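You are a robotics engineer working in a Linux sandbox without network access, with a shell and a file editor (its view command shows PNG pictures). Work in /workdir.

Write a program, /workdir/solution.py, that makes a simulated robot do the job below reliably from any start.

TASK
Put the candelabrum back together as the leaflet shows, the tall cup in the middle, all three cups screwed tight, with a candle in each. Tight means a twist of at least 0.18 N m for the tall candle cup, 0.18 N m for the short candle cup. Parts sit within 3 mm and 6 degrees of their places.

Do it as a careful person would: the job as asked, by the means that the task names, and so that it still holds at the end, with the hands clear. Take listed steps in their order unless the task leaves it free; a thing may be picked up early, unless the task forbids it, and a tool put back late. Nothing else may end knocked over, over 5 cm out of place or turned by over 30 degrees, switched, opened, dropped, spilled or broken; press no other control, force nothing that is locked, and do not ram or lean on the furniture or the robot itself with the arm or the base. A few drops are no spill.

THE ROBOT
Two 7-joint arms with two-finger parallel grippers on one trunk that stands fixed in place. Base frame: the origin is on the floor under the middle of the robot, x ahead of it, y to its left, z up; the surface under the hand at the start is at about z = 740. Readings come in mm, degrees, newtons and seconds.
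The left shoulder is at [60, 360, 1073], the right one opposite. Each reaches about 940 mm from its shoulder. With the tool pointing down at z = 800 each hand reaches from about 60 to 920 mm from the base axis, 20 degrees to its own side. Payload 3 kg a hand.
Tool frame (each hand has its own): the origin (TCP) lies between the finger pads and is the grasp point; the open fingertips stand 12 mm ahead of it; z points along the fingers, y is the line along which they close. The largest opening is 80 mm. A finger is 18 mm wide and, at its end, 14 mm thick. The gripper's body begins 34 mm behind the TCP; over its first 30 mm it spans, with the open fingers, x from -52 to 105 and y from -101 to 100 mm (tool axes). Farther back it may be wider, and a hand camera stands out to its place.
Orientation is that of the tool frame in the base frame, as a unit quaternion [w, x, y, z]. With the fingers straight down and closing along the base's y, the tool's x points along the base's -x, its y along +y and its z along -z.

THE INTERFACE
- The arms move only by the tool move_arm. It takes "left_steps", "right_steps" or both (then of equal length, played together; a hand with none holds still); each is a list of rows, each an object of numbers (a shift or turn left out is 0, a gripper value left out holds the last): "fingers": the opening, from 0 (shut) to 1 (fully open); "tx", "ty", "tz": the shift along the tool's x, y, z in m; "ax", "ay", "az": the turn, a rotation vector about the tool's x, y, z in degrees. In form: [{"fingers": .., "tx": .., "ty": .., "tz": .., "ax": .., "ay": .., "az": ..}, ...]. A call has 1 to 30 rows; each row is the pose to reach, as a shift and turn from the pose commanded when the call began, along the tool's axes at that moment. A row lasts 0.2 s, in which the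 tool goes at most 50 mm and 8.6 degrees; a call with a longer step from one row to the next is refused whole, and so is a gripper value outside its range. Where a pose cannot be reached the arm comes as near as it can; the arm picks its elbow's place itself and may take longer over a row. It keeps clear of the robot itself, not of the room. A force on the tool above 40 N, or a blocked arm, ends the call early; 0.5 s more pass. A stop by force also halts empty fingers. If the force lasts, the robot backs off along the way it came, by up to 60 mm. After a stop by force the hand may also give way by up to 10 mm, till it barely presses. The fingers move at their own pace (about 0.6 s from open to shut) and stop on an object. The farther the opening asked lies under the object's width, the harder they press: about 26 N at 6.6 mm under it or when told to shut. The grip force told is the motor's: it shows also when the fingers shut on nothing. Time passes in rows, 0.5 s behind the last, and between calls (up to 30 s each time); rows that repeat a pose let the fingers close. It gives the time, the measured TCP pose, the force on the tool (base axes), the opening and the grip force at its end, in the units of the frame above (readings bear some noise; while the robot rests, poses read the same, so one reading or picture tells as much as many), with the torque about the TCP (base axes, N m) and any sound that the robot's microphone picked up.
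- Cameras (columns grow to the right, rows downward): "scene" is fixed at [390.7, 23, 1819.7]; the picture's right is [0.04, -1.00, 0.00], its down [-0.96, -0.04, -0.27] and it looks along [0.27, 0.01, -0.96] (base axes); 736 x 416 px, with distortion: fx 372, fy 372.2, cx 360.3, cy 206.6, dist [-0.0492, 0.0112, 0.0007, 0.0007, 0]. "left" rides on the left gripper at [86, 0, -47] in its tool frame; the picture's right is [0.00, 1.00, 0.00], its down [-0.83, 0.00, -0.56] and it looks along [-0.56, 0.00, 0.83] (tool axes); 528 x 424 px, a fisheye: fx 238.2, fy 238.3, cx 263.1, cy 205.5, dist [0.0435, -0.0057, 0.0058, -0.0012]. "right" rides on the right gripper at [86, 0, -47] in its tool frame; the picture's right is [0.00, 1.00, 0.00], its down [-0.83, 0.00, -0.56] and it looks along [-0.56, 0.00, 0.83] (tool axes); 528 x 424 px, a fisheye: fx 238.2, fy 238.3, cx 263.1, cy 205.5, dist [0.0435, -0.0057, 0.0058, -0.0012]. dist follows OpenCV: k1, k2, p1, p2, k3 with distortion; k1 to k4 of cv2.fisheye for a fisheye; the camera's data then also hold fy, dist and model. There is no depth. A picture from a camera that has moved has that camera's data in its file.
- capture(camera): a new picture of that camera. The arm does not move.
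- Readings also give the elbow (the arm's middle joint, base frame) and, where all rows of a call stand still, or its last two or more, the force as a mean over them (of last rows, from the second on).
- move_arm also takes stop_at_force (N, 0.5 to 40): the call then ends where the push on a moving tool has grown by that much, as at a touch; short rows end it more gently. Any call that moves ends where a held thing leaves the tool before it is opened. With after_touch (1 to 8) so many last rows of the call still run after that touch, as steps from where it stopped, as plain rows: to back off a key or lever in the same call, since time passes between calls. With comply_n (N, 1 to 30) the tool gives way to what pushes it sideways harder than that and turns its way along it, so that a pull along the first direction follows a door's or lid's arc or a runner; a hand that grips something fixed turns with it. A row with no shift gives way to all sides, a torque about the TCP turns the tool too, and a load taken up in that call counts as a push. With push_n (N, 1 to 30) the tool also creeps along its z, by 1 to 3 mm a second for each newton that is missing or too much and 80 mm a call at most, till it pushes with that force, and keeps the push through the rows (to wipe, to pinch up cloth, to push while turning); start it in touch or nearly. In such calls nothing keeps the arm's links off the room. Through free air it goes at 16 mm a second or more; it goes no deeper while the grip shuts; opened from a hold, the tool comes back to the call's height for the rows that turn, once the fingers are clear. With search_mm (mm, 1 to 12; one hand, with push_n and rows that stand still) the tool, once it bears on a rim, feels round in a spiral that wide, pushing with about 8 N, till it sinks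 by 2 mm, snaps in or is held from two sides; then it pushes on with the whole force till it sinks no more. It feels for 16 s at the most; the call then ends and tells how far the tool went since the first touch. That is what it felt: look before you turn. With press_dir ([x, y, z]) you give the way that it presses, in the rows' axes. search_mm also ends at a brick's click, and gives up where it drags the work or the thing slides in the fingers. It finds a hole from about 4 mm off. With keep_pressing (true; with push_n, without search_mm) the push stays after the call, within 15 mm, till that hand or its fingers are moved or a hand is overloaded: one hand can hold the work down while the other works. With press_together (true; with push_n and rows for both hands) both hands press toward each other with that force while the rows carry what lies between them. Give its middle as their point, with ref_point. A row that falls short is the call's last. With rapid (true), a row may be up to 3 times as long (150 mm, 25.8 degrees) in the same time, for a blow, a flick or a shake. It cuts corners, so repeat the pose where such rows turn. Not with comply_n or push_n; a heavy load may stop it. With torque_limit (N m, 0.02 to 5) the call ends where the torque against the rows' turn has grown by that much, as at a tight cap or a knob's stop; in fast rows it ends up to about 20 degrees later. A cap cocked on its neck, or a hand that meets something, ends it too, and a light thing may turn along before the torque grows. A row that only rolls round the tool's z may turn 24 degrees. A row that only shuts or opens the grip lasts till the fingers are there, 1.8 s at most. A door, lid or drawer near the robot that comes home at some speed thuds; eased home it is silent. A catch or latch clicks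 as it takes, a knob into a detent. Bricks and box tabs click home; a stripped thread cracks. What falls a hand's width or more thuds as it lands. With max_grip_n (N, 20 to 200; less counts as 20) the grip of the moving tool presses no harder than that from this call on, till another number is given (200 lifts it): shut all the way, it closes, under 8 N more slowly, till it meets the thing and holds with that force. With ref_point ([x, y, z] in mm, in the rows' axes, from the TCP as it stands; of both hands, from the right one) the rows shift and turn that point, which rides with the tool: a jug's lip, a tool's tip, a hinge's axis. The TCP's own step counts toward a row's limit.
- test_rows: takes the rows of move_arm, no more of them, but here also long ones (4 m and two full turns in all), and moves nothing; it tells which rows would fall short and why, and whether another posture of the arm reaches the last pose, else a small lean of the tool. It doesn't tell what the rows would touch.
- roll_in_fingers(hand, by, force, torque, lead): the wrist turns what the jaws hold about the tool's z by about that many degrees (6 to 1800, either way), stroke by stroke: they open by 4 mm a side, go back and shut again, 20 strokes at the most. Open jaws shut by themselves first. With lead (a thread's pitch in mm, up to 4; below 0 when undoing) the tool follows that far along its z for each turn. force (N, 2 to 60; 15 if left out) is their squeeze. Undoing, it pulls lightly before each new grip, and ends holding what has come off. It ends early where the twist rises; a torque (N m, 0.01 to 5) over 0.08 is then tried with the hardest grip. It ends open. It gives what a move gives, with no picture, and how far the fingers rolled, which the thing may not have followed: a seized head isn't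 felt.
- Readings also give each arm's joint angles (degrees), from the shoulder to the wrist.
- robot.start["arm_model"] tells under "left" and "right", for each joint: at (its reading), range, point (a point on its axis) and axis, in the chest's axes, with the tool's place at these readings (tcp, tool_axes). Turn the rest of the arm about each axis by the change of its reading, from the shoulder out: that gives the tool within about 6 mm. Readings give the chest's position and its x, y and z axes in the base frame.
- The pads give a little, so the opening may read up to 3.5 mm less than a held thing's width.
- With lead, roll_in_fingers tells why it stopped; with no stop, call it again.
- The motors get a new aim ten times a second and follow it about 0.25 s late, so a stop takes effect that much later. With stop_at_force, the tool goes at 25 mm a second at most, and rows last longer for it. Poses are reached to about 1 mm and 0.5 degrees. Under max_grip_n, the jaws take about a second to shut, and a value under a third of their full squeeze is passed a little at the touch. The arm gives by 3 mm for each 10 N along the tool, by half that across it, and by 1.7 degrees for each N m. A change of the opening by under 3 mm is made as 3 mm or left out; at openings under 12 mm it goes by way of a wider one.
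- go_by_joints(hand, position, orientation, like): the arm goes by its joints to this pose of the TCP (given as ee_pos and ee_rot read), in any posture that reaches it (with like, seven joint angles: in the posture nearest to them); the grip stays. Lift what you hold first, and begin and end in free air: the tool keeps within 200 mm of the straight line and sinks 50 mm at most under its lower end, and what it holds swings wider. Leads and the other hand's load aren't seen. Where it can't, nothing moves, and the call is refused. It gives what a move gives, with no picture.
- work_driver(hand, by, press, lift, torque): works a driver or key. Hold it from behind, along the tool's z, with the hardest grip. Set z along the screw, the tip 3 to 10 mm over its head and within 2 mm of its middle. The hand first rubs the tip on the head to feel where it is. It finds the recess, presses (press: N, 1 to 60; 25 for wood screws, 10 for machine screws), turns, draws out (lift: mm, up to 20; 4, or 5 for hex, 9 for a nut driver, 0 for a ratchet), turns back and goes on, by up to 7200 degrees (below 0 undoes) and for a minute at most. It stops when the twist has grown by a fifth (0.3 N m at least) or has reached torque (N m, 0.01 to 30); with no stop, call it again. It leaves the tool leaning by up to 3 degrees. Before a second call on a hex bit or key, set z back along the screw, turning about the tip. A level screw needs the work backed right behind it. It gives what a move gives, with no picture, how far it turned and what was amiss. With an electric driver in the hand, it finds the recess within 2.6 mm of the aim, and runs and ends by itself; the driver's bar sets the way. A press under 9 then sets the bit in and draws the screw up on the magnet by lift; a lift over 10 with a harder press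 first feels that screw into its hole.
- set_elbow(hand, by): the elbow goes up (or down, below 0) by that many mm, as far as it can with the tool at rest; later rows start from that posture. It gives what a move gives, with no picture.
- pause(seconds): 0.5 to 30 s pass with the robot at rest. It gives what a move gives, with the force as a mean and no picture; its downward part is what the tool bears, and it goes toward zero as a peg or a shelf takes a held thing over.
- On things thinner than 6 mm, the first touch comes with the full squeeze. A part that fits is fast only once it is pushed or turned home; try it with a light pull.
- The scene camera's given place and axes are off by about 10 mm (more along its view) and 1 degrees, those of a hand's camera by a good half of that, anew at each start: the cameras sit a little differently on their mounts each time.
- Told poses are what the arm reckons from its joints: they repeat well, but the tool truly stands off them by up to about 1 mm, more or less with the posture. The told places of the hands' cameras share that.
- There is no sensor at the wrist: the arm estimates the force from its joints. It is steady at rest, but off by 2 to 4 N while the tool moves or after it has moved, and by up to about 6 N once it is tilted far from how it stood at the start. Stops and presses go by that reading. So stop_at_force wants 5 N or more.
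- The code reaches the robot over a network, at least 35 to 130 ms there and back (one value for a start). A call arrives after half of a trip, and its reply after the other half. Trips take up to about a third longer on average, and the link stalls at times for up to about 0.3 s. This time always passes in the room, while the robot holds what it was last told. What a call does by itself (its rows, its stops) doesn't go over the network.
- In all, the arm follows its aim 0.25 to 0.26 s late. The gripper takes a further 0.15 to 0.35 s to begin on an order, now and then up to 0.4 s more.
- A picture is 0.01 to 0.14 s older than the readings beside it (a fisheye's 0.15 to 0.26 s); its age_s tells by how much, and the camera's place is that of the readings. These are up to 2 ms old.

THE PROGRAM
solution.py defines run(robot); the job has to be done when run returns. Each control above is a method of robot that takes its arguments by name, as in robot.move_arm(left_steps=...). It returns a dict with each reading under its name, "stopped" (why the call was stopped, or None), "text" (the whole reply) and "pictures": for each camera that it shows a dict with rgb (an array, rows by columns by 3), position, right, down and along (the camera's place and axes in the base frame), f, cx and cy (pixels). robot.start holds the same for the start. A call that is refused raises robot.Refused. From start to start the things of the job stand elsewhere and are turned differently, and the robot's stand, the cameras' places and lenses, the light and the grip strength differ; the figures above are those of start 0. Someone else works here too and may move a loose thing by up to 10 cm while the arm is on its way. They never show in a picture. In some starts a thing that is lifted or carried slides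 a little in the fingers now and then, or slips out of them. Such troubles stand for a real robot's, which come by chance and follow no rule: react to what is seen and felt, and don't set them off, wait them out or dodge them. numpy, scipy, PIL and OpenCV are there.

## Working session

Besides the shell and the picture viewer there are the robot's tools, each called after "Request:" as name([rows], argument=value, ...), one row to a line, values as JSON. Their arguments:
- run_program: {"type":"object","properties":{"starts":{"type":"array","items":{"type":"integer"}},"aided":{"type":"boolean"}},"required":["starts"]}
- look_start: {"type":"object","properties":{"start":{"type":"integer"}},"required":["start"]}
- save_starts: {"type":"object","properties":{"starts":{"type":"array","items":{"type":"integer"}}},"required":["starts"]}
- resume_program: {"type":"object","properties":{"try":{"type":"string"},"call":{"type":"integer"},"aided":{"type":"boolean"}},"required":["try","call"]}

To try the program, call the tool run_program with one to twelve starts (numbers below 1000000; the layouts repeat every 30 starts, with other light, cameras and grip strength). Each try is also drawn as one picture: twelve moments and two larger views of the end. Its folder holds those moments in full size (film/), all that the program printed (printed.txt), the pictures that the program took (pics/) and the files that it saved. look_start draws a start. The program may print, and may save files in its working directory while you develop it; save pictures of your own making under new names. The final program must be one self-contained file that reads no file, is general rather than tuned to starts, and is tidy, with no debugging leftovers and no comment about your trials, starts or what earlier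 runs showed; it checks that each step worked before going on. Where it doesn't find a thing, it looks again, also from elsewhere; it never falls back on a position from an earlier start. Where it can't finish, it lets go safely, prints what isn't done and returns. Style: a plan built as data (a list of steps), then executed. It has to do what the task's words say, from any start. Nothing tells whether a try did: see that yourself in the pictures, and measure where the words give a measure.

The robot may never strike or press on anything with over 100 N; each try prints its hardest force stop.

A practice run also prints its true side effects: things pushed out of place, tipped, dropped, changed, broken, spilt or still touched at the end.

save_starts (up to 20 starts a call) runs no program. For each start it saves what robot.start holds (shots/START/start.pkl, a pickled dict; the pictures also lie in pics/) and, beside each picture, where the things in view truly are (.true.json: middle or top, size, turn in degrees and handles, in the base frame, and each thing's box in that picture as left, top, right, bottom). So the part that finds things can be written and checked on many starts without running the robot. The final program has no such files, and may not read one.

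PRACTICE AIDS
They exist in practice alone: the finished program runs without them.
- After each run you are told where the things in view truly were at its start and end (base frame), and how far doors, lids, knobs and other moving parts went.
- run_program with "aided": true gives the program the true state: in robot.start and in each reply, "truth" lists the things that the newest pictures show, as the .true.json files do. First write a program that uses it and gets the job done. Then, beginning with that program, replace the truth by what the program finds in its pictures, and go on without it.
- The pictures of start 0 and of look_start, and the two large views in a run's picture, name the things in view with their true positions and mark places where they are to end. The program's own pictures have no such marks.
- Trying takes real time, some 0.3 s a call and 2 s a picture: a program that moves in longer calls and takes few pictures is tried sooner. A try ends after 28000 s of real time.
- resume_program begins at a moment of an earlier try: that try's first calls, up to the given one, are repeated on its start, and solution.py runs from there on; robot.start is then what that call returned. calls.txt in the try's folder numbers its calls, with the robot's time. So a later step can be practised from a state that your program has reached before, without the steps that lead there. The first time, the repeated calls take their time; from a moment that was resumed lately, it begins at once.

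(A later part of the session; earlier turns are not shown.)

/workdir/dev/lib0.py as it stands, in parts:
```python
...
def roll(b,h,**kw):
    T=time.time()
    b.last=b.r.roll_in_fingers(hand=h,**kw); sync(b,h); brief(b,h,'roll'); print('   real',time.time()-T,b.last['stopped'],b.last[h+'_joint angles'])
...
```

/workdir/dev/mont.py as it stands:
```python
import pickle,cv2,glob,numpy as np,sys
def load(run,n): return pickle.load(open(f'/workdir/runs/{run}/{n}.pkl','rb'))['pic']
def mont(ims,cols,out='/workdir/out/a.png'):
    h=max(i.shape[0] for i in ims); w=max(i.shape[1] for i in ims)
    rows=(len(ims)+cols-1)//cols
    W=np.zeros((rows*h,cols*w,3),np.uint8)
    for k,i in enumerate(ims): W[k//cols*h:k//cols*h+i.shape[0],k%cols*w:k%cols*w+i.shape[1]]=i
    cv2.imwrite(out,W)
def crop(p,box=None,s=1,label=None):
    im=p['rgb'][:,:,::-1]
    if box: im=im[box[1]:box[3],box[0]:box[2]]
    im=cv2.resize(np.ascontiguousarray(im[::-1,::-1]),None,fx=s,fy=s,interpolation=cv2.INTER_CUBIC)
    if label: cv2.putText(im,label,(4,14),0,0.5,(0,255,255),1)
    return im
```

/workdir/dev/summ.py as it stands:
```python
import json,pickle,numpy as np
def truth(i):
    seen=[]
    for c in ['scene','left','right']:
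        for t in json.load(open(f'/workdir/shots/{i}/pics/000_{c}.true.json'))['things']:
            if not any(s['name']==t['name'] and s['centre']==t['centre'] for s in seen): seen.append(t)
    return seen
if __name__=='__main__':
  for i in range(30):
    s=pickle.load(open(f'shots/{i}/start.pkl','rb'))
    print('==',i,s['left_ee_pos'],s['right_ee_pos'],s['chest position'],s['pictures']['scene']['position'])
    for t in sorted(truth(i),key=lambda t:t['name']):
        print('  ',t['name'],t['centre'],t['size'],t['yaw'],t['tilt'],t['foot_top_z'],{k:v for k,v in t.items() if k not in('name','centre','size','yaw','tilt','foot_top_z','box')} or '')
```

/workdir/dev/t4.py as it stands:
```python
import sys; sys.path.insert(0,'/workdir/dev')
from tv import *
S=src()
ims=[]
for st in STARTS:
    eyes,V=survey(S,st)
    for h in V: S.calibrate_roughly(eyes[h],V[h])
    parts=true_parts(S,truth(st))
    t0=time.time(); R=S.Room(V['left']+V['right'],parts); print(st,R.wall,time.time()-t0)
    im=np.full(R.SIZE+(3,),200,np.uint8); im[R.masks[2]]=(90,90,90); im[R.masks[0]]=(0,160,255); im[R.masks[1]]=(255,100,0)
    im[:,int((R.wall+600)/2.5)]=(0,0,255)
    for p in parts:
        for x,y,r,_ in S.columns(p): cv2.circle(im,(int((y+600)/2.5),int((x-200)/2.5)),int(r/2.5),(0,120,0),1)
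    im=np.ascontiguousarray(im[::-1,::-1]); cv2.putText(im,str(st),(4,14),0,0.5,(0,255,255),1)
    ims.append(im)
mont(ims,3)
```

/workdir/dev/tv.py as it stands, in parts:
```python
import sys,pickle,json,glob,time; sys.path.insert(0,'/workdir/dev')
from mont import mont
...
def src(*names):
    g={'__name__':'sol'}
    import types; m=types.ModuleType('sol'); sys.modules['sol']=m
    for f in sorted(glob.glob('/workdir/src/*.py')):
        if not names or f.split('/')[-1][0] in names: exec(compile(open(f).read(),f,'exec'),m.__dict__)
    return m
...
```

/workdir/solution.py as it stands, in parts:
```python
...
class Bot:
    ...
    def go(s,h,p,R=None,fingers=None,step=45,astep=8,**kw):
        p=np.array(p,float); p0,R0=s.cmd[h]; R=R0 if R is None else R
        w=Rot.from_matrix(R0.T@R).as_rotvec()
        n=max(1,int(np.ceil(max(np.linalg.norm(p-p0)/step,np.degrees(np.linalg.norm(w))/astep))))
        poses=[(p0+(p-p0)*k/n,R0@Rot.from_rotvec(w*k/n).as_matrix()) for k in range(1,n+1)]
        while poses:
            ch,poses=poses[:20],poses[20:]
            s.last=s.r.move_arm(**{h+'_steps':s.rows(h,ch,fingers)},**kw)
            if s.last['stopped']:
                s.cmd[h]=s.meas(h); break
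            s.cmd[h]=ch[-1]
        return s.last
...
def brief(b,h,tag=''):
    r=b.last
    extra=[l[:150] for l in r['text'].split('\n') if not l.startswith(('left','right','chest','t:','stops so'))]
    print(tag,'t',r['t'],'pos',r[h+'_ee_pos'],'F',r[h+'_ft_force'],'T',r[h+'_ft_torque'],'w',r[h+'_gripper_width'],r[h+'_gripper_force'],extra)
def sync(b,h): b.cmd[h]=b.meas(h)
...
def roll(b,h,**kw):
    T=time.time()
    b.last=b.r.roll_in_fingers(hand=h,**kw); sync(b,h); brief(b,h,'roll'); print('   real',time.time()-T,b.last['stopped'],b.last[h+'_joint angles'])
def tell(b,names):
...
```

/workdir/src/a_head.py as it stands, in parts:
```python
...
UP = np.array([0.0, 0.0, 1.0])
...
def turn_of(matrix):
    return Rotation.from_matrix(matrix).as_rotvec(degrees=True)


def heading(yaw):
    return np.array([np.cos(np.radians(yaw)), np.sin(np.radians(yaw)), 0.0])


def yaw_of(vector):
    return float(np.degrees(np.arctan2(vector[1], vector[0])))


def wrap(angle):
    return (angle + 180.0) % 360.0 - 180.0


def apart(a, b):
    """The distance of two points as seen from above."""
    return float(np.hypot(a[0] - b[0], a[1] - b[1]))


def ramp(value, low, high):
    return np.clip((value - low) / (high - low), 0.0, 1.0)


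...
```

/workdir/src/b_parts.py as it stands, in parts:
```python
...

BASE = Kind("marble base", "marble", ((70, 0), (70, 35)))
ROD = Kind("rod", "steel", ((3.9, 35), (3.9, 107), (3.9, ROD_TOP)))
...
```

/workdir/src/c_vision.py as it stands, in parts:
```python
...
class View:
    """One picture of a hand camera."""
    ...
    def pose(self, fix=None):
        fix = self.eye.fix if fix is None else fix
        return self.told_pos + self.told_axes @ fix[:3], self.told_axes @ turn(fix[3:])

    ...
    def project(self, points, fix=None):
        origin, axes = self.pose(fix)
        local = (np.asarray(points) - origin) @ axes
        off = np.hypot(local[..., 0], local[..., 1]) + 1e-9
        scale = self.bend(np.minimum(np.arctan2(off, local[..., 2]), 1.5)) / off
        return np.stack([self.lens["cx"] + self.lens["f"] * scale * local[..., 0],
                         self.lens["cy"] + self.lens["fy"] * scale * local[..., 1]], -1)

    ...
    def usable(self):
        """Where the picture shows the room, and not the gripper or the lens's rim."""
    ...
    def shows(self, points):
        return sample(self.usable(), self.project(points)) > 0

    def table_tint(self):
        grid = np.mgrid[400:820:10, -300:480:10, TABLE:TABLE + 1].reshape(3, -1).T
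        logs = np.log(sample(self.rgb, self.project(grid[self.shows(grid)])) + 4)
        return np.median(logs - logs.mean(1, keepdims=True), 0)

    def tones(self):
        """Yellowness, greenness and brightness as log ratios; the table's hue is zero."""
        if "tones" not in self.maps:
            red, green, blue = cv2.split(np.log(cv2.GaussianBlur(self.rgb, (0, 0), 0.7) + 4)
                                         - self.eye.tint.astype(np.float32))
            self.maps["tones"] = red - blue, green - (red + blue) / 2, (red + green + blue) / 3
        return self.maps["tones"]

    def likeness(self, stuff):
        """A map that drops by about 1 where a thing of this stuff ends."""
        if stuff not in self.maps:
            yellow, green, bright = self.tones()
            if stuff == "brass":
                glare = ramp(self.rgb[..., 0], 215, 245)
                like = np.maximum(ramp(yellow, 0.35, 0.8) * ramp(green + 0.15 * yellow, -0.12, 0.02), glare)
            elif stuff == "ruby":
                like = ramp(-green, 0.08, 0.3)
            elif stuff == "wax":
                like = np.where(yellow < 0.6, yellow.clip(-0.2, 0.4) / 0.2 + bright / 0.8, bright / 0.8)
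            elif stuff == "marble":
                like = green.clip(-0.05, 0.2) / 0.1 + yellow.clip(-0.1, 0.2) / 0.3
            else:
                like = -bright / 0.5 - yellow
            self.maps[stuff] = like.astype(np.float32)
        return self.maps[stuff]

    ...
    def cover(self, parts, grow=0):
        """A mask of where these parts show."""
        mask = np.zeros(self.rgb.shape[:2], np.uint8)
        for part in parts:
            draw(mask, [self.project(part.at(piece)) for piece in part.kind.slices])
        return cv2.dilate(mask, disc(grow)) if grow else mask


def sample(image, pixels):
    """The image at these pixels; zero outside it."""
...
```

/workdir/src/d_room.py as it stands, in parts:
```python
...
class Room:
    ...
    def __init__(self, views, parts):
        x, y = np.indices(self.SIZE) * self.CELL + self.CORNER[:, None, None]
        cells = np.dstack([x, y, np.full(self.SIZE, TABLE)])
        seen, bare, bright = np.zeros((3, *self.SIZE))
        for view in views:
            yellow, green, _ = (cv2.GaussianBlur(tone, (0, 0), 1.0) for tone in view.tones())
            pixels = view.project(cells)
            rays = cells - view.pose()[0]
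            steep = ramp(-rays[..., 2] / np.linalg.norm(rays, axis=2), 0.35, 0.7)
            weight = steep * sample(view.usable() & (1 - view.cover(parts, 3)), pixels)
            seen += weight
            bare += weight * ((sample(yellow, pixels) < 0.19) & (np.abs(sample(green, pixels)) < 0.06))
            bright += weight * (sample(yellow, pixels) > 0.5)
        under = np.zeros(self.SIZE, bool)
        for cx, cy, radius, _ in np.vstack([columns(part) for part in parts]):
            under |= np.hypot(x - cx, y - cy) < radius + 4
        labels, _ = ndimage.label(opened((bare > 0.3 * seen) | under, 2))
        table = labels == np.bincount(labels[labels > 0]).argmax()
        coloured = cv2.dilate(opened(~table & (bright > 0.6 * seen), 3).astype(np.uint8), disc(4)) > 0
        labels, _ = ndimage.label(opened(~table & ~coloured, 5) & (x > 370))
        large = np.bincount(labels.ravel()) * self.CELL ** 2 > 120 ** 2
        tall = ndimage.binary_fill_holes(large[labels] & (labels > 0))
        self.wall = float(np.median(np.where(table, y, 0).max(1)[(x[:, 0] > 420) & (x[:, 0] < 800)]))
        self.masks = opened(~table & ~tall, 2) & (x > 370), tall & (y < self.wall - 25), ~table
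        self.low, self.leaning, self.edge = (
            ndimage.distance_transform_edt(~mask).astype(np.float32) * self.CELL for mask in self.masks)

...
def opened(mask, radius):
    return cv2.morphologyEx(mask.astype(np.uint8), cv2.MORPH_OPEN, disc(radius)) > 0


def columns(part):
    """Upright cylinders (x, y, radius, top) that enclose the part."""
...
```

View /workdir/out/a.png

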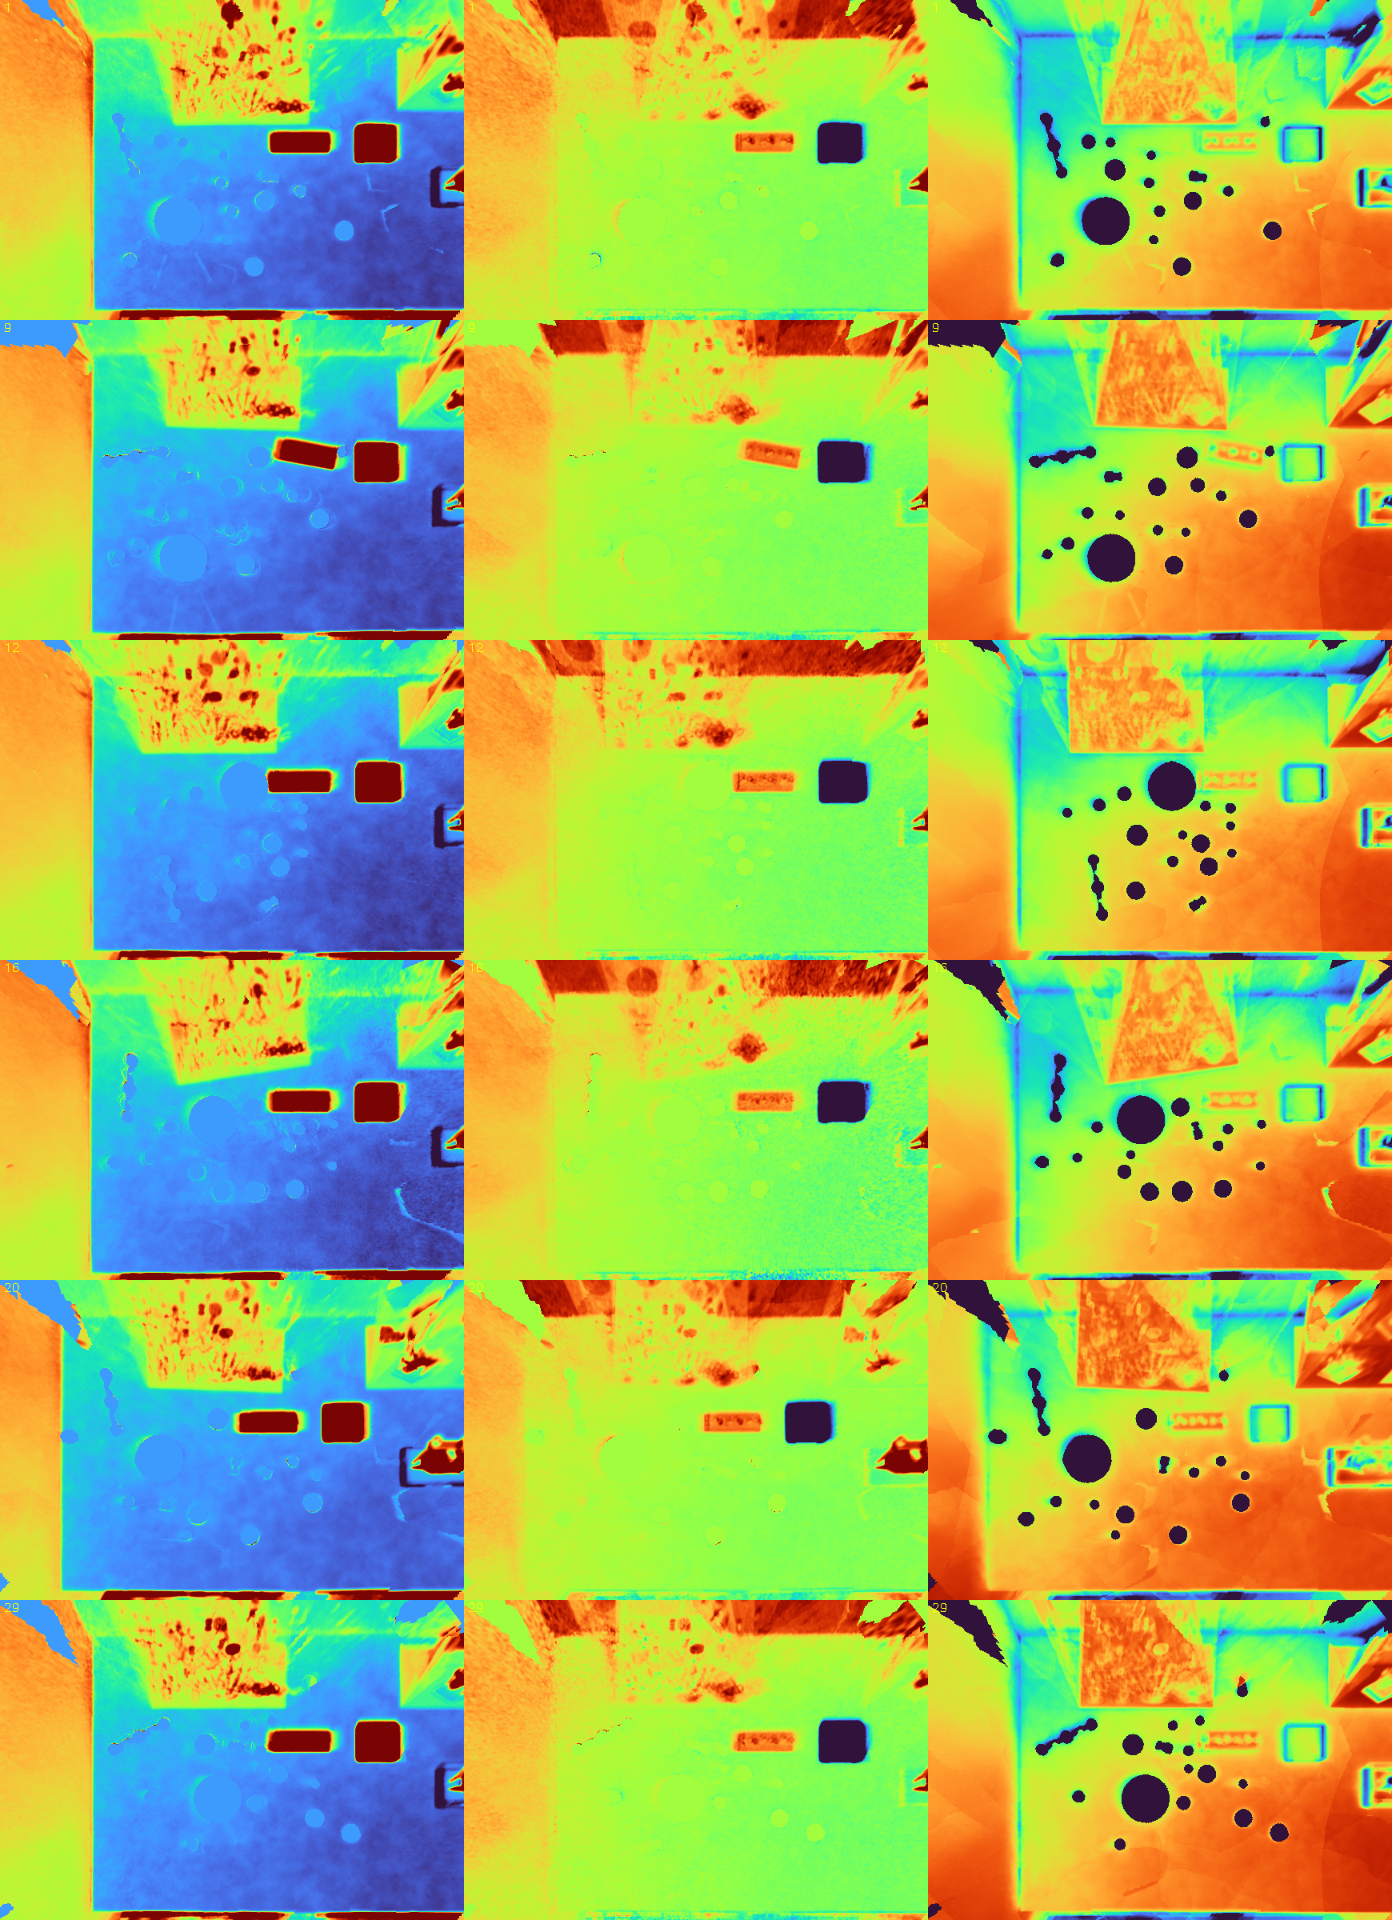

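```bash
cd /workdir; python - <<'E'
s=open('src/d_room.py').read()
a=s.index("        seen, bare, bright = np.zeros"); b=s.index("        coloured =")
s=s[:a]+'''        seen, bare, bright = np.zeros((3, *self.SIZE))
        for view in views:
            pixels = view.project(cells)
            yellow, green, warm = (sample(cv2.GaussianBlur(tone, (0, 0), 1.0), pixels)
                                   for tone in (*view.tones()[:2], view.warmth()))
            rays = cells - view.pose()[0]
            steep = ramp(-rays[..., 2] / np.linalg.norm(rays, axis=2), 0.35, 0.7)
            weight = steep * sample(view.usable() & (1 - view.cover(parts, 3)), pixels)
            seen += weight
            bare += weight * ((warm < 0.1) & (np.abs(green) < 0.06))
            bright += weight * (yellow > 0.5)
        to_part = np.min([np.hypot(x - cx, y - cy) - radius for part in parts
                          for cx, cy, radius, _ in columns(part)], 0)
        labels, _ = ndimage.label(opened((bare > 0.3 * seen) | ((seen < 0.5) & (to_part < 30)), 2))
        table = labels == np.bincount(labels[labels > 0]).argmax()
'''+s[b:]
open('src/d_room.py','w').write(s)
s=open('src/c_vision.py').read()
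s=s.replace('''    def table_tint(self):
        grid = np.mgrid[400:820:10, -300:480:10, TABLE:TABLE + 1].reshape(3, -1).T
        logs = np.log(sample(self.rgb, self.project(grid[self.shows(grid)])) + 4)
        return np.median(logs - logs.mean(1, keepdims=True), 0)
''','''    def table_pixels(self):
        grid = np.mgrid[380:860:10, -300:520:10, TABLE:TABLE + 1].reshape(3, -1).T
        return self.project(grid[self.shows(grid)])

    def table_tint(self):
        logs = np.log(sample(self.rgb, self.table_pixels()) + 4)
        return np.median(logs - logs.mean(1, keepdims=True), 0)
''').replace('''    def likeness(self, stuff):''','''    def warmth(self):
        """Yellowness with the part taken out that comes from shade; the table's is zero."""
        yellow, _, bright = self.tones()
        warm = yellow + 0.14 * bright
        return warm - np.median(sample(warm, self.table_pixels()))

    def likeness(self, stuff):''')
open('src/c_vision.py','w').write(s)
E
python dev/t4.py
```

```text
1 557.5 1.2447726726531982
3 612.5 1.1647939682006836
7 652.5 1.109684944152832
9 562.5 0.9813764095306396
11 560.0 1.1049809455871582
12 560.0 0.9623734951019287
15 560.0 1.0887367725372314
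16 565.0 0.9339389801025391
20 657.5 1.001816987991333
25 555.0 1.025087833404541
26 562.5 0.9016838073730469
29 560.0 1.0782380104064941
```

View /workdir/out/a.png

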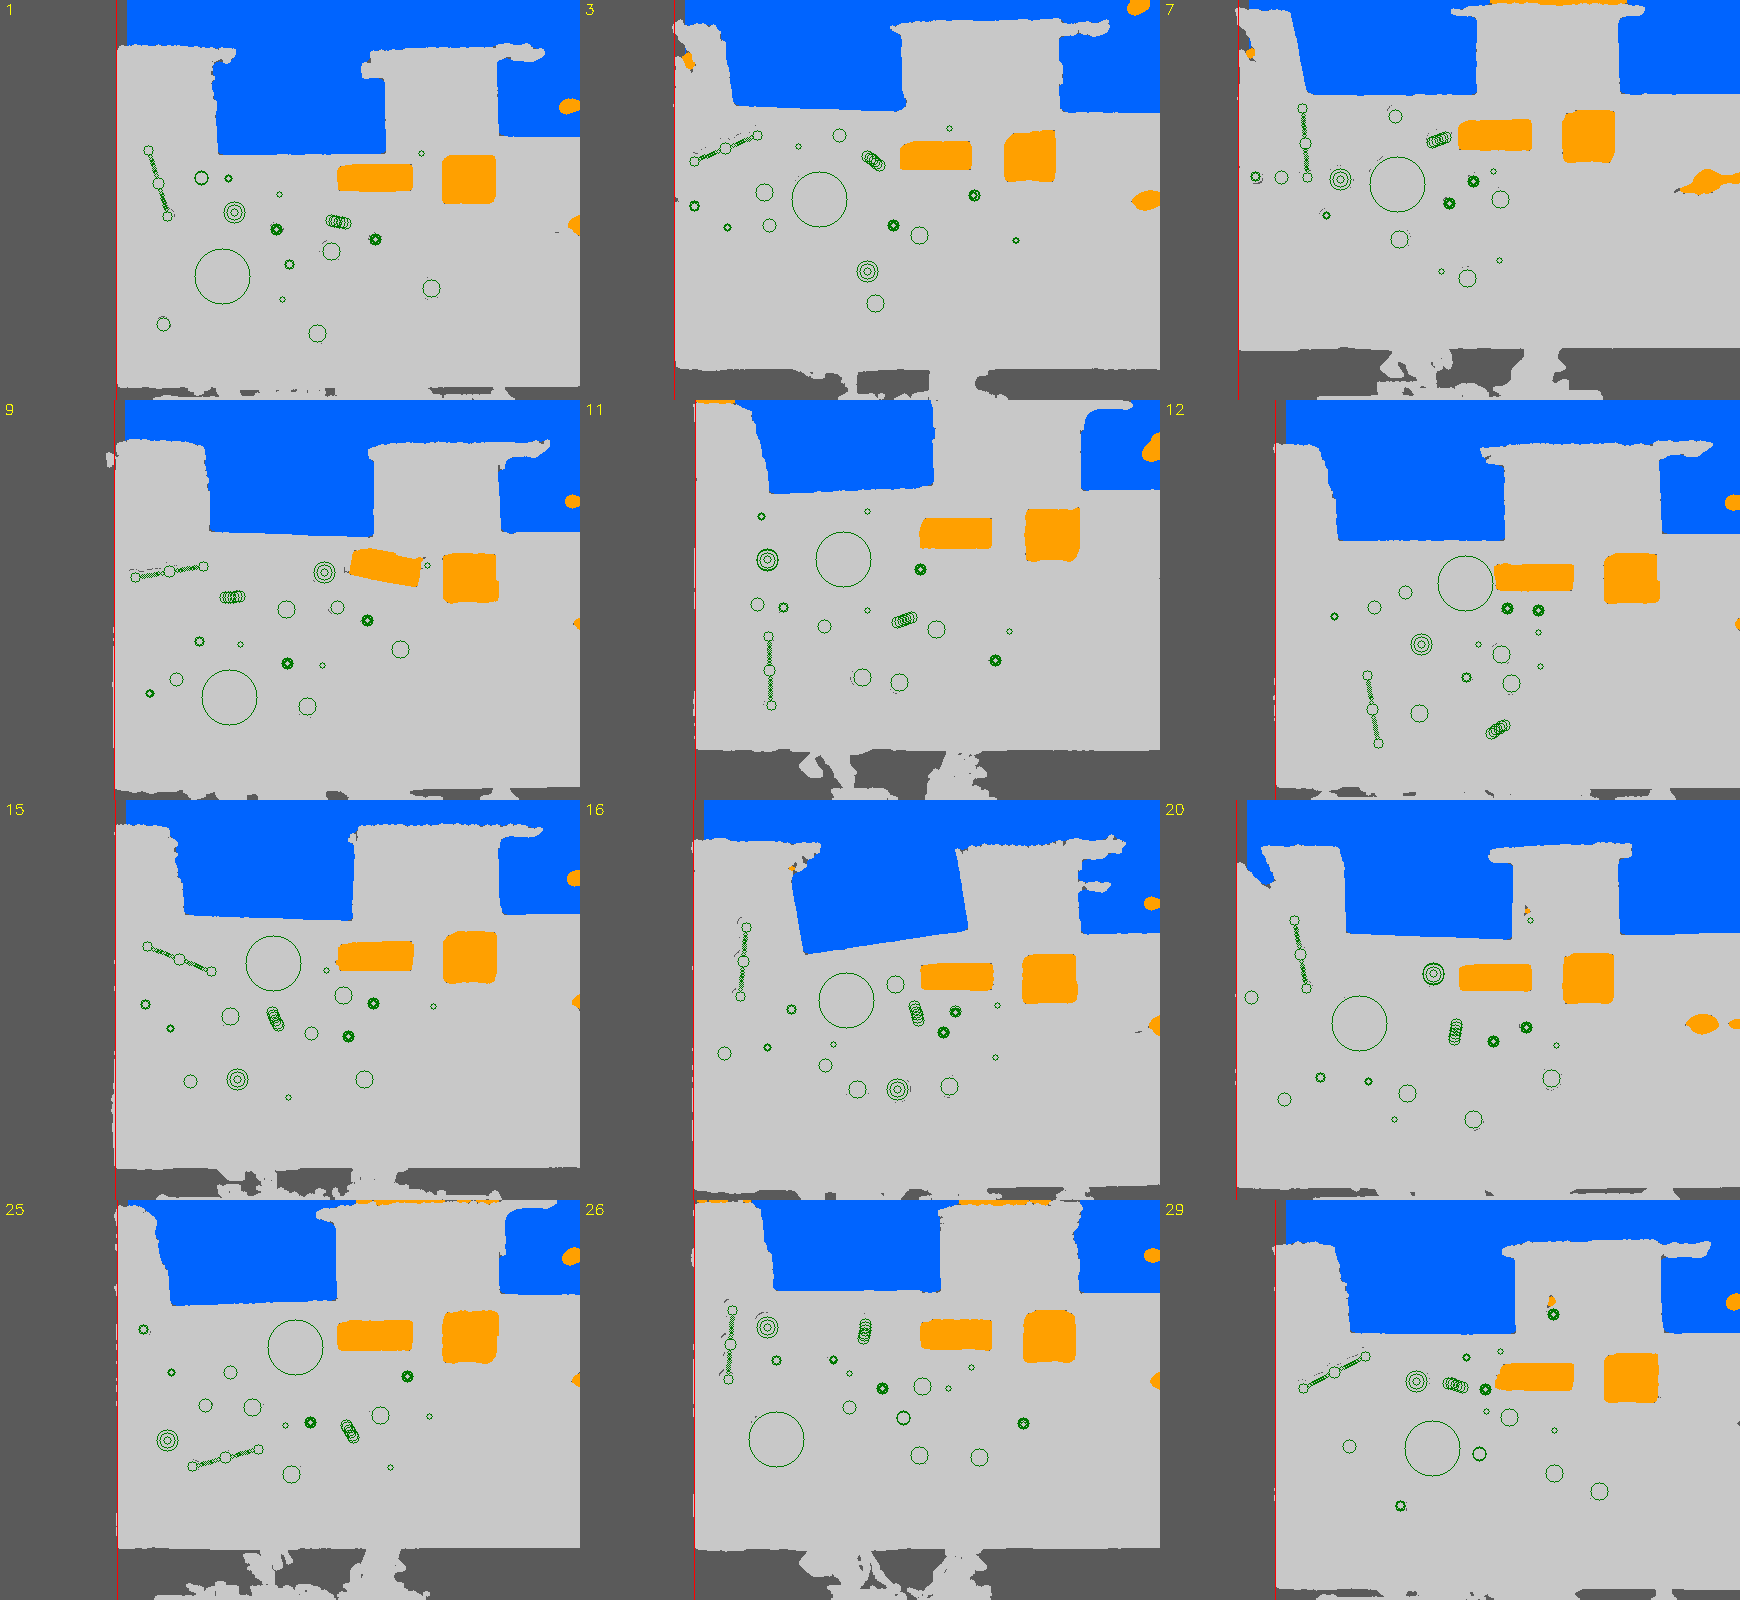

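```bash
cd /workdir; sed -i 's/self.masks = opened(~table & ~tall, 2)/self.masks = opened(~table \& ~tall, 5)/' src/d_room.py
cat > src/e_arm.py <<'E'
# ---------------------------------------------------------------- the arms
# A pose is (x, y, z, yaw, pitch): the fingers close along a level line, and lean toward yaw by
# pitch. Yaw isn't wrapped, so it also tells which way the wrist is wound.

def tool_axes(poses):
    yaw, pitch = np.radians(poses[..., 3:4]), np.radians(poses[..., 4:5])
    ahead = np.concatenate([np.cos(yaw), np.sin(yaw), 0 * yaw], -1)
    return np.stack([-np.cos(pitch) * ahead - np.sin(pitch) * UP, np.cross(UP, ahead),
                     np.sin(pitch) * ahead - np.cos(pitch) * UP], -1)


def raised(pose, by):
    return pose + np.array([0.0, 0.0, by, 0.0, 0.0])


def between(waypoints, step=14.0, spin=7.0):
    """Poses along the straight legs through these waypoints, without the first."""
    legs = []
    for a, b in zip(waypoints, waypoints[1:]):
        count = max(np.linalg.norm(b[:3] - a[:3]) / step, np.linalg.norm(b[3:] - a[3:]) / spin, 1)
        legs.append(np.linspace(a, b, int(np.ceil(count)) + 1)[1:])
    return np.vstack(legs)


def finger_balls(opening):
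    """Balls (x, y, z, radius with a margin) that cover the fingers, in the tool frame."""
    return np.array([(x, side * (opening / 2 + out), z, 5.5) for side in (1, -1) for x in (-6, 0, 6)
                     for out, z in ((3, 9), (11, 9), (11, 0), (17, -10), (23, -22), (23, -30))])


PALM_BALLS = np.array(
    [(x, y, -45, 17) for x in (-13, 0, 13) for y in np.linspace(-90, 90, 13)]
    + [(0, y, z, 31) for y in np.linspace(-78, 78, 7) for z in (-68, -95)]
    + [(-43, y, z, 14) for y in (-8, 8) for z in (-49, -61, -73)]
    + [(45, 0, -77, 14), (60, 0, -70, 14), (90, 0, -54, 25)]
    + [(0, y, -128, 40) for y in (-62, 62)] + [(0, 0, z, 58) for z in (-130, -170, -210, -250)], float)


class Arm:
    """The kinematics of one arm with its elbow at the highest."""

    def __init__(self, name, start):
        model, chest = start["arm_model"][name], np.array(start["chest axes"], float)
        self.inward = -1.0 if name == "left" else 1.0
        self.first = np.array(model["at"], float)
        self.points = np.array(start["chest position"]) + np.array(model["point"]) @ chest
        self.axes = np.array(model["axis"]) @ chest
        self.axes /= np.linalg.norm(self.axes, axis=1, keepdims=True)
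        self.tcp = np.array(start[name + "_ee_pos"], float)
        self.rot = matrix_of(start[name + "_ee_rot"])
        self.shoulder = self.points[0]
        self.limits = np.array(model["range"], float) + (6, -6)
        self.limits[3] = 41, 172
        self.limits[4] = -70, 70

    def chain(self, angles):
        """Points on the joints' axes, these axes, the TCP and the tool's axes, for many postures."""
        rot, shift = np.eye(3), np.zeros((len(angles), 3))
        points, axes = [], []
        for point, axis, angle in zip(self.points, self.axes, np.radians(angles - self.first).T):
            points.append(rot @ point + shift)
            cross = np.cross(np.eye(3), axis)
            rot = rot @ (np.eye(3) + np.sin(angle)[:, None, None] * cross
                         + (1 - np.cos(angle))[:, None, None] * (cross @ cross))
            axes.append(rot @ axis)
            shift = points[-1] - rot @ point
        return np.stack(points, 1), np.stack(axes, 1), rot @ self.tcp + shift, rot @ self.rot

    def solve(self, poses):
        """Joint angles for these poses, and which of them the arm reaches with room to spare."""
        axes_wanted = tool_axes(poses)
        flange = poses[:, :3] - 207 * axes_wanted[..., 2] - self.shoulder
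        bearing = np.degrees(np.arctan2(flange[:, 1], flange[:, 0]))
        angles = np.tile([0.0, 10.0, 0.0, 115.0, 0.0, 55.0, 0.0], (len(poses), 1))
        angles[:, 0] = bearing * np.sign(self.axes[0, 2])
        angles[:, 6] = (poses[:, 3] - bearing) * np.sign(self.axes[6, 2])
        for _ in range(16):
            points, axes, tcp, rot = self.chain(angles)
            miss = np.c_[poses[:, :3] - tcp,
                         150 * np.cross(rot, axes_wanted, axis=1).sum(2)]
            slopes = np.concatenate([np.cross(axes, tcp[:, None] - points), 300 * axes], 2)
            slopes[:, 2] = 0.0
            step = np.linalg.solve(slopes @ slopes.transpose(0, 2, 1) + 30 * np.eye(7),
                                   slopes @ miss[..., None])[..., 0]
            angles += np.degrees(step / np.maximum(1, np.abs(step).max(1, keepdims=True) / 0.35))
            angles[:, 3] = angles[:, 3].clip(33, 178)
        within = (angles > self.limits[:, 0]) & (angles < self.limits[:, 1])
        return angles, within.all(1) & (np.linalg.norm(miss, axis=1) < 1.5)

    def link_balls(self, angles):
        """Balls that cover the wrist and the forearm in these postures."""
        points, axes, tcp, rot = self.chain(angles)
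        wrist, elbow = points[:, 5], points[:, 3]
        back = axes[:, 4] * np.sign(((elbow - wrist) * axes[:, 4]).sum(1, keepdims=True))
        side = axes[:, 5] * self.inward * np.sign(self.axes[5, 1])
        middles = [(wrist + tcp - 207 * rot[..., 2]) / 2] + [
            wrist + along * back + out * side
            for along, out in ((0, 0), (0, 72), (65, 80), (130, 72), (195, 40), (260, 0), (340, 0))]
        radii = np.broadcast_to(np.array([68.0, 72, 76, 72, 70, 75, 80, 85])[:, None], (len(angles), 8, 1))
        return np.concatenate([np.stack(middles, 1), radii], 2)

    def within_reach(self, pose):
        """The pose, drawn toward the shoulder if the arm would have to stretch for it."""
        flange = pose[:3] - 207 * tool_axes(pose)[:, 2] - self.shoulder
        out = np.hypot(*flange[:2])
        too_far = max(0.0, out - 84 - np.sqrt(700 ** 2 - flange[2] ** 2))
        return pose - np.r_[flange[:2] / out * too_far, 0, 0, 0]


def distance_to(cylinders, points):
    """How far each point is from the nearest of these upright cylinders."""
    nearest = np.full(points.shape[:-1], 500.0)
    for x, y, radius, top in cylinders:
        aside = np.hypot(points[..., 0] - x, points[..., 1] - y) - radius
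        nearest = np.minimum(nearest, np.hypot(aside.clip(0), (points[..., 2] - top).clip(0)))
    return nearest


E
python - <<'E'
s=open('/workdir/src/a_head.py').read()
s=s.replace('''def heading(yaw):''','''def matrix_of(quaternion):
    return Rotation.from_quat(np.roll(quaternion, -1)).as_matrix()


def heading(yaw):''')
open('/workdir/src/a_head.py','w').write(s)
E
cat > dev/t6.py <<'E'
import sys; sys.path.insert(0,'/workdir/dev')
from tv import *
S=src()
np.set_printoptions(precision=1,suppress=True,linewidth=150)
st=pickle.load(open('shots/1/start.pkl','rb'))
A={h:S.Arm(h,st) for h in S.HANDS}
SURVEY=[('right',(430,-150,1030),0,-20),('right',(520,-130,1030),80,-15),('right',(720,-170,1030),80,-10),('right',(700,-130,1030),0,-10),('right',(620,-90,1030),-70,-15),('right',(400,-420,1100),0,0),
 ('left',(440,360,1030),0,-20),('left',(500,300,1030),-85,-15),('left',(720,320,1030),-85,-10),('left',(720,380,1030),0,-10),('left',(740,300,1030),80,-10),('left',(520,270,1030),80,-15),('left',(660,170,1030),0,-10)]
L=open('runs/009_start1/printed.txt').read().split('\n')[1:]
for (h,p,y,pi),l in zip(SURVEY,L):
    q0=np.array(eval(l[l.rindex('['):l.rindex(']')+1]))
    q,ok=A[h].solve(np.array([[*p,y,pi]],float))
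    print(h,q[0],ok,q0,A[h].chain(q0[None])[2][0]-p, np.linalg.norm(A[h].link_balls(q)-A[h].link_balls(q0[None]),axis=2)[0,:5])
G=np.array([[60+r,360,z,y,p] for r in (250,300,400,600,780,790,800,850,880) for z in (754,1000) for y,p in((0,0),(0,25),(90,25),(-190,0),(0,-57))],float)
t0=time.time(); q,ok=A['left'].solve(G); print(time.time()-t0)
print(ok.reshape(9,-1).astype(int))
for i in range(30):
    T=truth(i); b=[t for t in T if t['name']=='marble base'][0]
    print(i,int(S.apart(b['centre'],(60,360))),int(min(S.apart(t['centre'],(60,360)) for t in T)),end=' | ')
E
python dev/t6.py
```

```text
right [ 25.9  -7.7   0.  131.4   8.9  74.5  22.1] [ True] [ 17.7  -8.    8.1 131.7   9.8  74.4  21.4] [-0.9 -0.2 -0.3] [2.1 2.6 2.2 3.1 3.9]
right [ 30.3   2.1   0.  120.7 -12.3  67.4 -44. ] [ True] [ 19.9   2.2  10.5 120.7 -12.7  67.5 -43.9] [ 0.1  0.1 -0.1] [0.3 0.5 0.6 0.9 1.2]
right [ 18.3  29.7   0.   81.9  -9.1  73.4 -58.7] [ True] [ 13.6  29.9   6.2  81.8 -12.3  73.8 -57.1] [-0.1  0.2 -0.7] [1.1 2.4 3.1 4.9 6.6]
right [18.9 32.   0.  77.3  3.3 80.2 18. ] [ True] [20.1 32.  -1.5 77.3  3.9 80.2 17.9] [-0.3  0.7 -0.3] [1.6 1.9 1.9 2.3 2.6]
right [ 22.   14.6   0.  106.1  17.4  59.9  83.2] [ True] [ 27.4  14.6  -5.8 106.2  18.9  60.1  82.5] [-0.3 -0.4 -0.4] [1.1 1.7 1.7 2.8 3.8]
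right [-10.  -38.1   0.  149.9   0.   68.3 -10. ] [ True] [ 15.5 -41.4 -22.1 149.6 -15.1  70.    3.8] [ 0.1  0.1 -0.5] [11.3 21.8 28.2 42.  54.9]
left [  0.  -14.1   0.  137.9   0.   76.3  -0. ] [ True] [ -2.1 -14.1   2.  137.9   0.6  76.2  -0.6] [-0.1 -0.3 -0.4] [0.4 0.6 0.8 1.2 1.6]
left [ 12.7 -12.3   0.  138.3 -16.6  59.8 -63.2] [ True] [  8.6 -12.5   4.  138.6 -15.4  59.4 -64.2] [-1.  -0.5 -0.8] [1.4 1.9 1.6 2.3 3. ]
left [  5.9  22.8   0.   93.2 -10.7  66.3 -74.6] [ True] [  4.7  23.    1.4  92.8 -11.3  66.8 -74.4] [0.5 0.9 0.3] [1.6 1.8 1.6 1.7 2. ]
left [-1.6 28.2  0.  83.2 -0.3 78.6 -1.6] [ True] [ 5.5 28.3 -9.1 83.4  3.8 78.4 -4. ] [0.3 0.2 0.4] [2.1 3.9 4.6 7.1 9.6]
left [ 2.6 26.5  0.  87.6 10.7 67.5 78.3] [ True] [ 15.3  27.4 -15.7  87.3  18.3  69.   74.2] [-0.9 -0.8 -0.6] [ 3.9  7.1  8.8 12.8 16.8]
left [  6.4  -9.9   0.  136.5  18.2  55.7  75.8] [ True] [ 20.  -10.1 -13.2 136.6  15.4  55.1  78.2] [ 0.3 -0.1 -0.5] [1.5 3.  3.6 5.2 6.9]
left [16.7 21.8  0.  93.1  3.  74.7 15.7] [ True] [24.6 22.3 -9.2 92.7  6.4 75.2 13.5] [ 0.4 -0.7 -0.3] [2.7 4.2 5.6 7.6 9.4]
0.00881338119506836
[[0 0 0 0 1 0 0 0 0 1]
 [1 0 0 1 1 1 0 0 1 1]
 [1 0 0 1 1 1 1 0 1 1]
 [1 1 0 1 0 1 1 1 1 0]
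 [1 1 1 1 0 1 1 1 1 0]
 [1 1 0 1 0 0 1 0 0 0]
 [0 1 0 0 0 0 1 0 0 0]
 [0 1 0 0 0 0 1 0 0 0]
 [0 0 0 0 0 0 0 0 0 0]]
0 512 377 | 1 452 337 | 2 617 429 | 3 651 454 | 4 599 364 | 5 530 390 | 6 617 410 | 7 685 508 | 8 629 392 | 9 404 404 | 10 611 378 | 11 759 463 | 12 732 368 | 13 543 391 | 14 594 353 | 15 755 436 | 16 662 461 | 17 569 418 | 18 671 411 | 19 568 332 | 20 580 355 | 21 622 308 | 22 566 429 | 23 552 429 | 24 688 356 | 25 809 500 | 26 542 542 | 27 365 365 | 28 558 426 | 29 552 391 | 
```

```bash
cd /workdir; cat > src/f_hand.py <<'E'
class Hand:
    """One arm with its gripper and camera."""

    def __init__(self, robot, reading, name):
        self.robot, self.reading, self.name = robot, reading, name
        self.arm, self.eye = Arm(name, robot.start), Eye()
        self.held = None            # the part in the fingers
        self.hold = None            # a copy of that part, placed in the tool frame

    @property
    def pos(self):
        return np.array(self.reading[self.name + "_ee_pos"], float)

    @property
    def rot(self):
        return matrix_of(self.reading[self.name + "_ee_rot"])

    @property
    def angles(self):
        return np.array(self.reading[self.name + "_joint angles"], float)

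    @property
    def opening(self):
        return float(self.reading[self.name + "_gripper_width"])

    @property
    def pose(self):
        rot = self.rot
        yaw = yaw_of(np.cross(rot[:, 1], UP))
        wound = yaw_of(self.pos - self.arm.shoulder) + self.angles[6] * np.sign(self.arm.axes[6, 2])
        pitch = np.degrees(np.arctan2(rot[:, 2] @ heading(yaw), -rot[2, 2]))
        return np.r_[self.pos, wound + wrap(yaw - wound), pitch]

    def call(self, control, **arguments):
        """Runs one of the robot's controls; tells why it stopped, if it did."""
        self.reading.update(getattr(self.robot, control)(**arguments))
        return self.reading["stopped"]

    def rows(self, rows, **options):
        return self.call("move_arm", **{self.name + "_steps": rows}, **options)

    def move(self, *waypoints, pace=36.0, opening=None, **options):
        """Goes along straight legs, so many mm to a row; tells why it stopped, if it did."""
        doubled = [pose for pose in waypoints for _ in range(2)][:-1]
        poses = between([self.pose, *doubled], pace, 7.5)
        fingers = {} if opening is None else {"fingers": min(1.0, opening / 80)}
        for batch in np.array_split(poses, -(-len(poses) // 22)):
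            steps = np.c_[(batch[:, :3] - self.pos) @ self.rot / 1000, turn_of(self.rot.T @ tool_axes(batch))]
            stop = self.rows([dict(zip(("tx", "ty", "tz", "ax", "ay", "az"), step), **fingers)
                              for step in steps.tolist()], **options)
            if stop:
                return stop
        return None

    def home_in(self, pose):
        """Goes to a pose close by, and takes out what the servo has left over."""
        for _ in range(3):
            if np.linalg.norm(self.pos - pose[:3]) < 0.45 or self.move(pose, pace=15.0):
                break

    def grip(self, opening):
        self.rows([{"fingers": float(min(1.0, opening / 80))}])

    def raise_elbow(self):
        """Brings the arm back to the posture that its model has."""
        points = self.arm.chain(self.arm.solve(self.pose[None])[0])[0][0]
        if np.linalg.norm(points[3] - self.reading[self.name + "_elbow"]) > 60:
            self.call("set_elbow", hand=self.name, by=100)

    def look(self):
        picture = self.robot.capture(camera=self.name)["pictures"][self.name]
        return View(self.eye, picture, self.pos, self.rot, self.opening)

    def carried(self):
        """The held part where it is now."""
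        return replace(self.hold, pos=self.pos + self.rot @ self.hold.pos, rot=self.rot @ self.hold.rot)

    def take(self, part, seen=None):
        """Notes that the fingers hold this part, which they have centred between them."""
        seen = seen or part
        self.held, part.state = part, "held"
        self.hold = replace(part, pos=(seen.pos - self.pos) @ self.rot, rot=self.rot.T @ seen.rot)
        self.hold.pos[1] -= self.hold.at((0, 0, part.kind.grip))[1]


E
python - <<'E'
import sys; sys.path.insert(0,'dev')
from summ import truth
for t in truth(0): print(t['name'],t['centre'],t['size'],t['yaw'],t['tilt'])
E
cat > dev/build.py <<'E'
import glob,sys
files=sorted(glob.glob('/workdir/src/*.py'))+sys.argv[1:]
open('/workdir/solution.py','w').write(''.join(open(f).read() for f in files).rstrip('\n')+'\n')
E
```

```text
marble base [529.0, 154.0, 829.0] [140.0, 140.0, 179.0] -101.0 0
bell foot [536.0, 308.0, 750.0] [56.0, 56.0, 20.0] -102.0 0
fluted stem [433.0, 300.0, 760.0] [27.0, 27.0, 40.0] 19.0 0
ruby glass ball [597.0, 389.0, 754.0] [36.0, 36.0, 28.0] 13.0 0
beaded collar [797.0, 141.0, 745.0] [36.0, 36.0, 10.0] 75.0 0
cross arm [769.0, 448.0, 753.0] [198.0, 30.0, 27.0] 54.0 0
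spool neck [657.0, 98.0, 749.0] [21.0, 21.0, 18.0] 124.0 0
drip pan [641.0, 26.0, 745.0] [48.0, 48.0, 10.0] -176.0 0
dinner candle [642.0, -32.0, 773.0] [20.0, 20.0, 66.0] -163.0 0
drip pan [807.0, 51.0, 745.0] [48.0, 48.0, 10.0] 31.0 0
dinner candle [592.0, -122.0, 773.0] [20.0, 20.0, 66.0] -100.0 0
drip pan [558.0, -25.0, 745.0] [48.0, 48.0, 10.0] -67.0 0
dinner candle [889.0, -207.0, 773.0] [20.0, 20.0, 66.0] -148.0 0
tall candle cup [700.0, 219.0, 755.0] [30.0, 30.0, 45.0] -158.0 85
short candle cup [733.0, 61.0, 758.0] [30.0, 30.0, 36.0] -122.0 0
short candle cup [623.0, -181.0, 758.0] [30.0, 30.0, 36.0] -133.0 0
```

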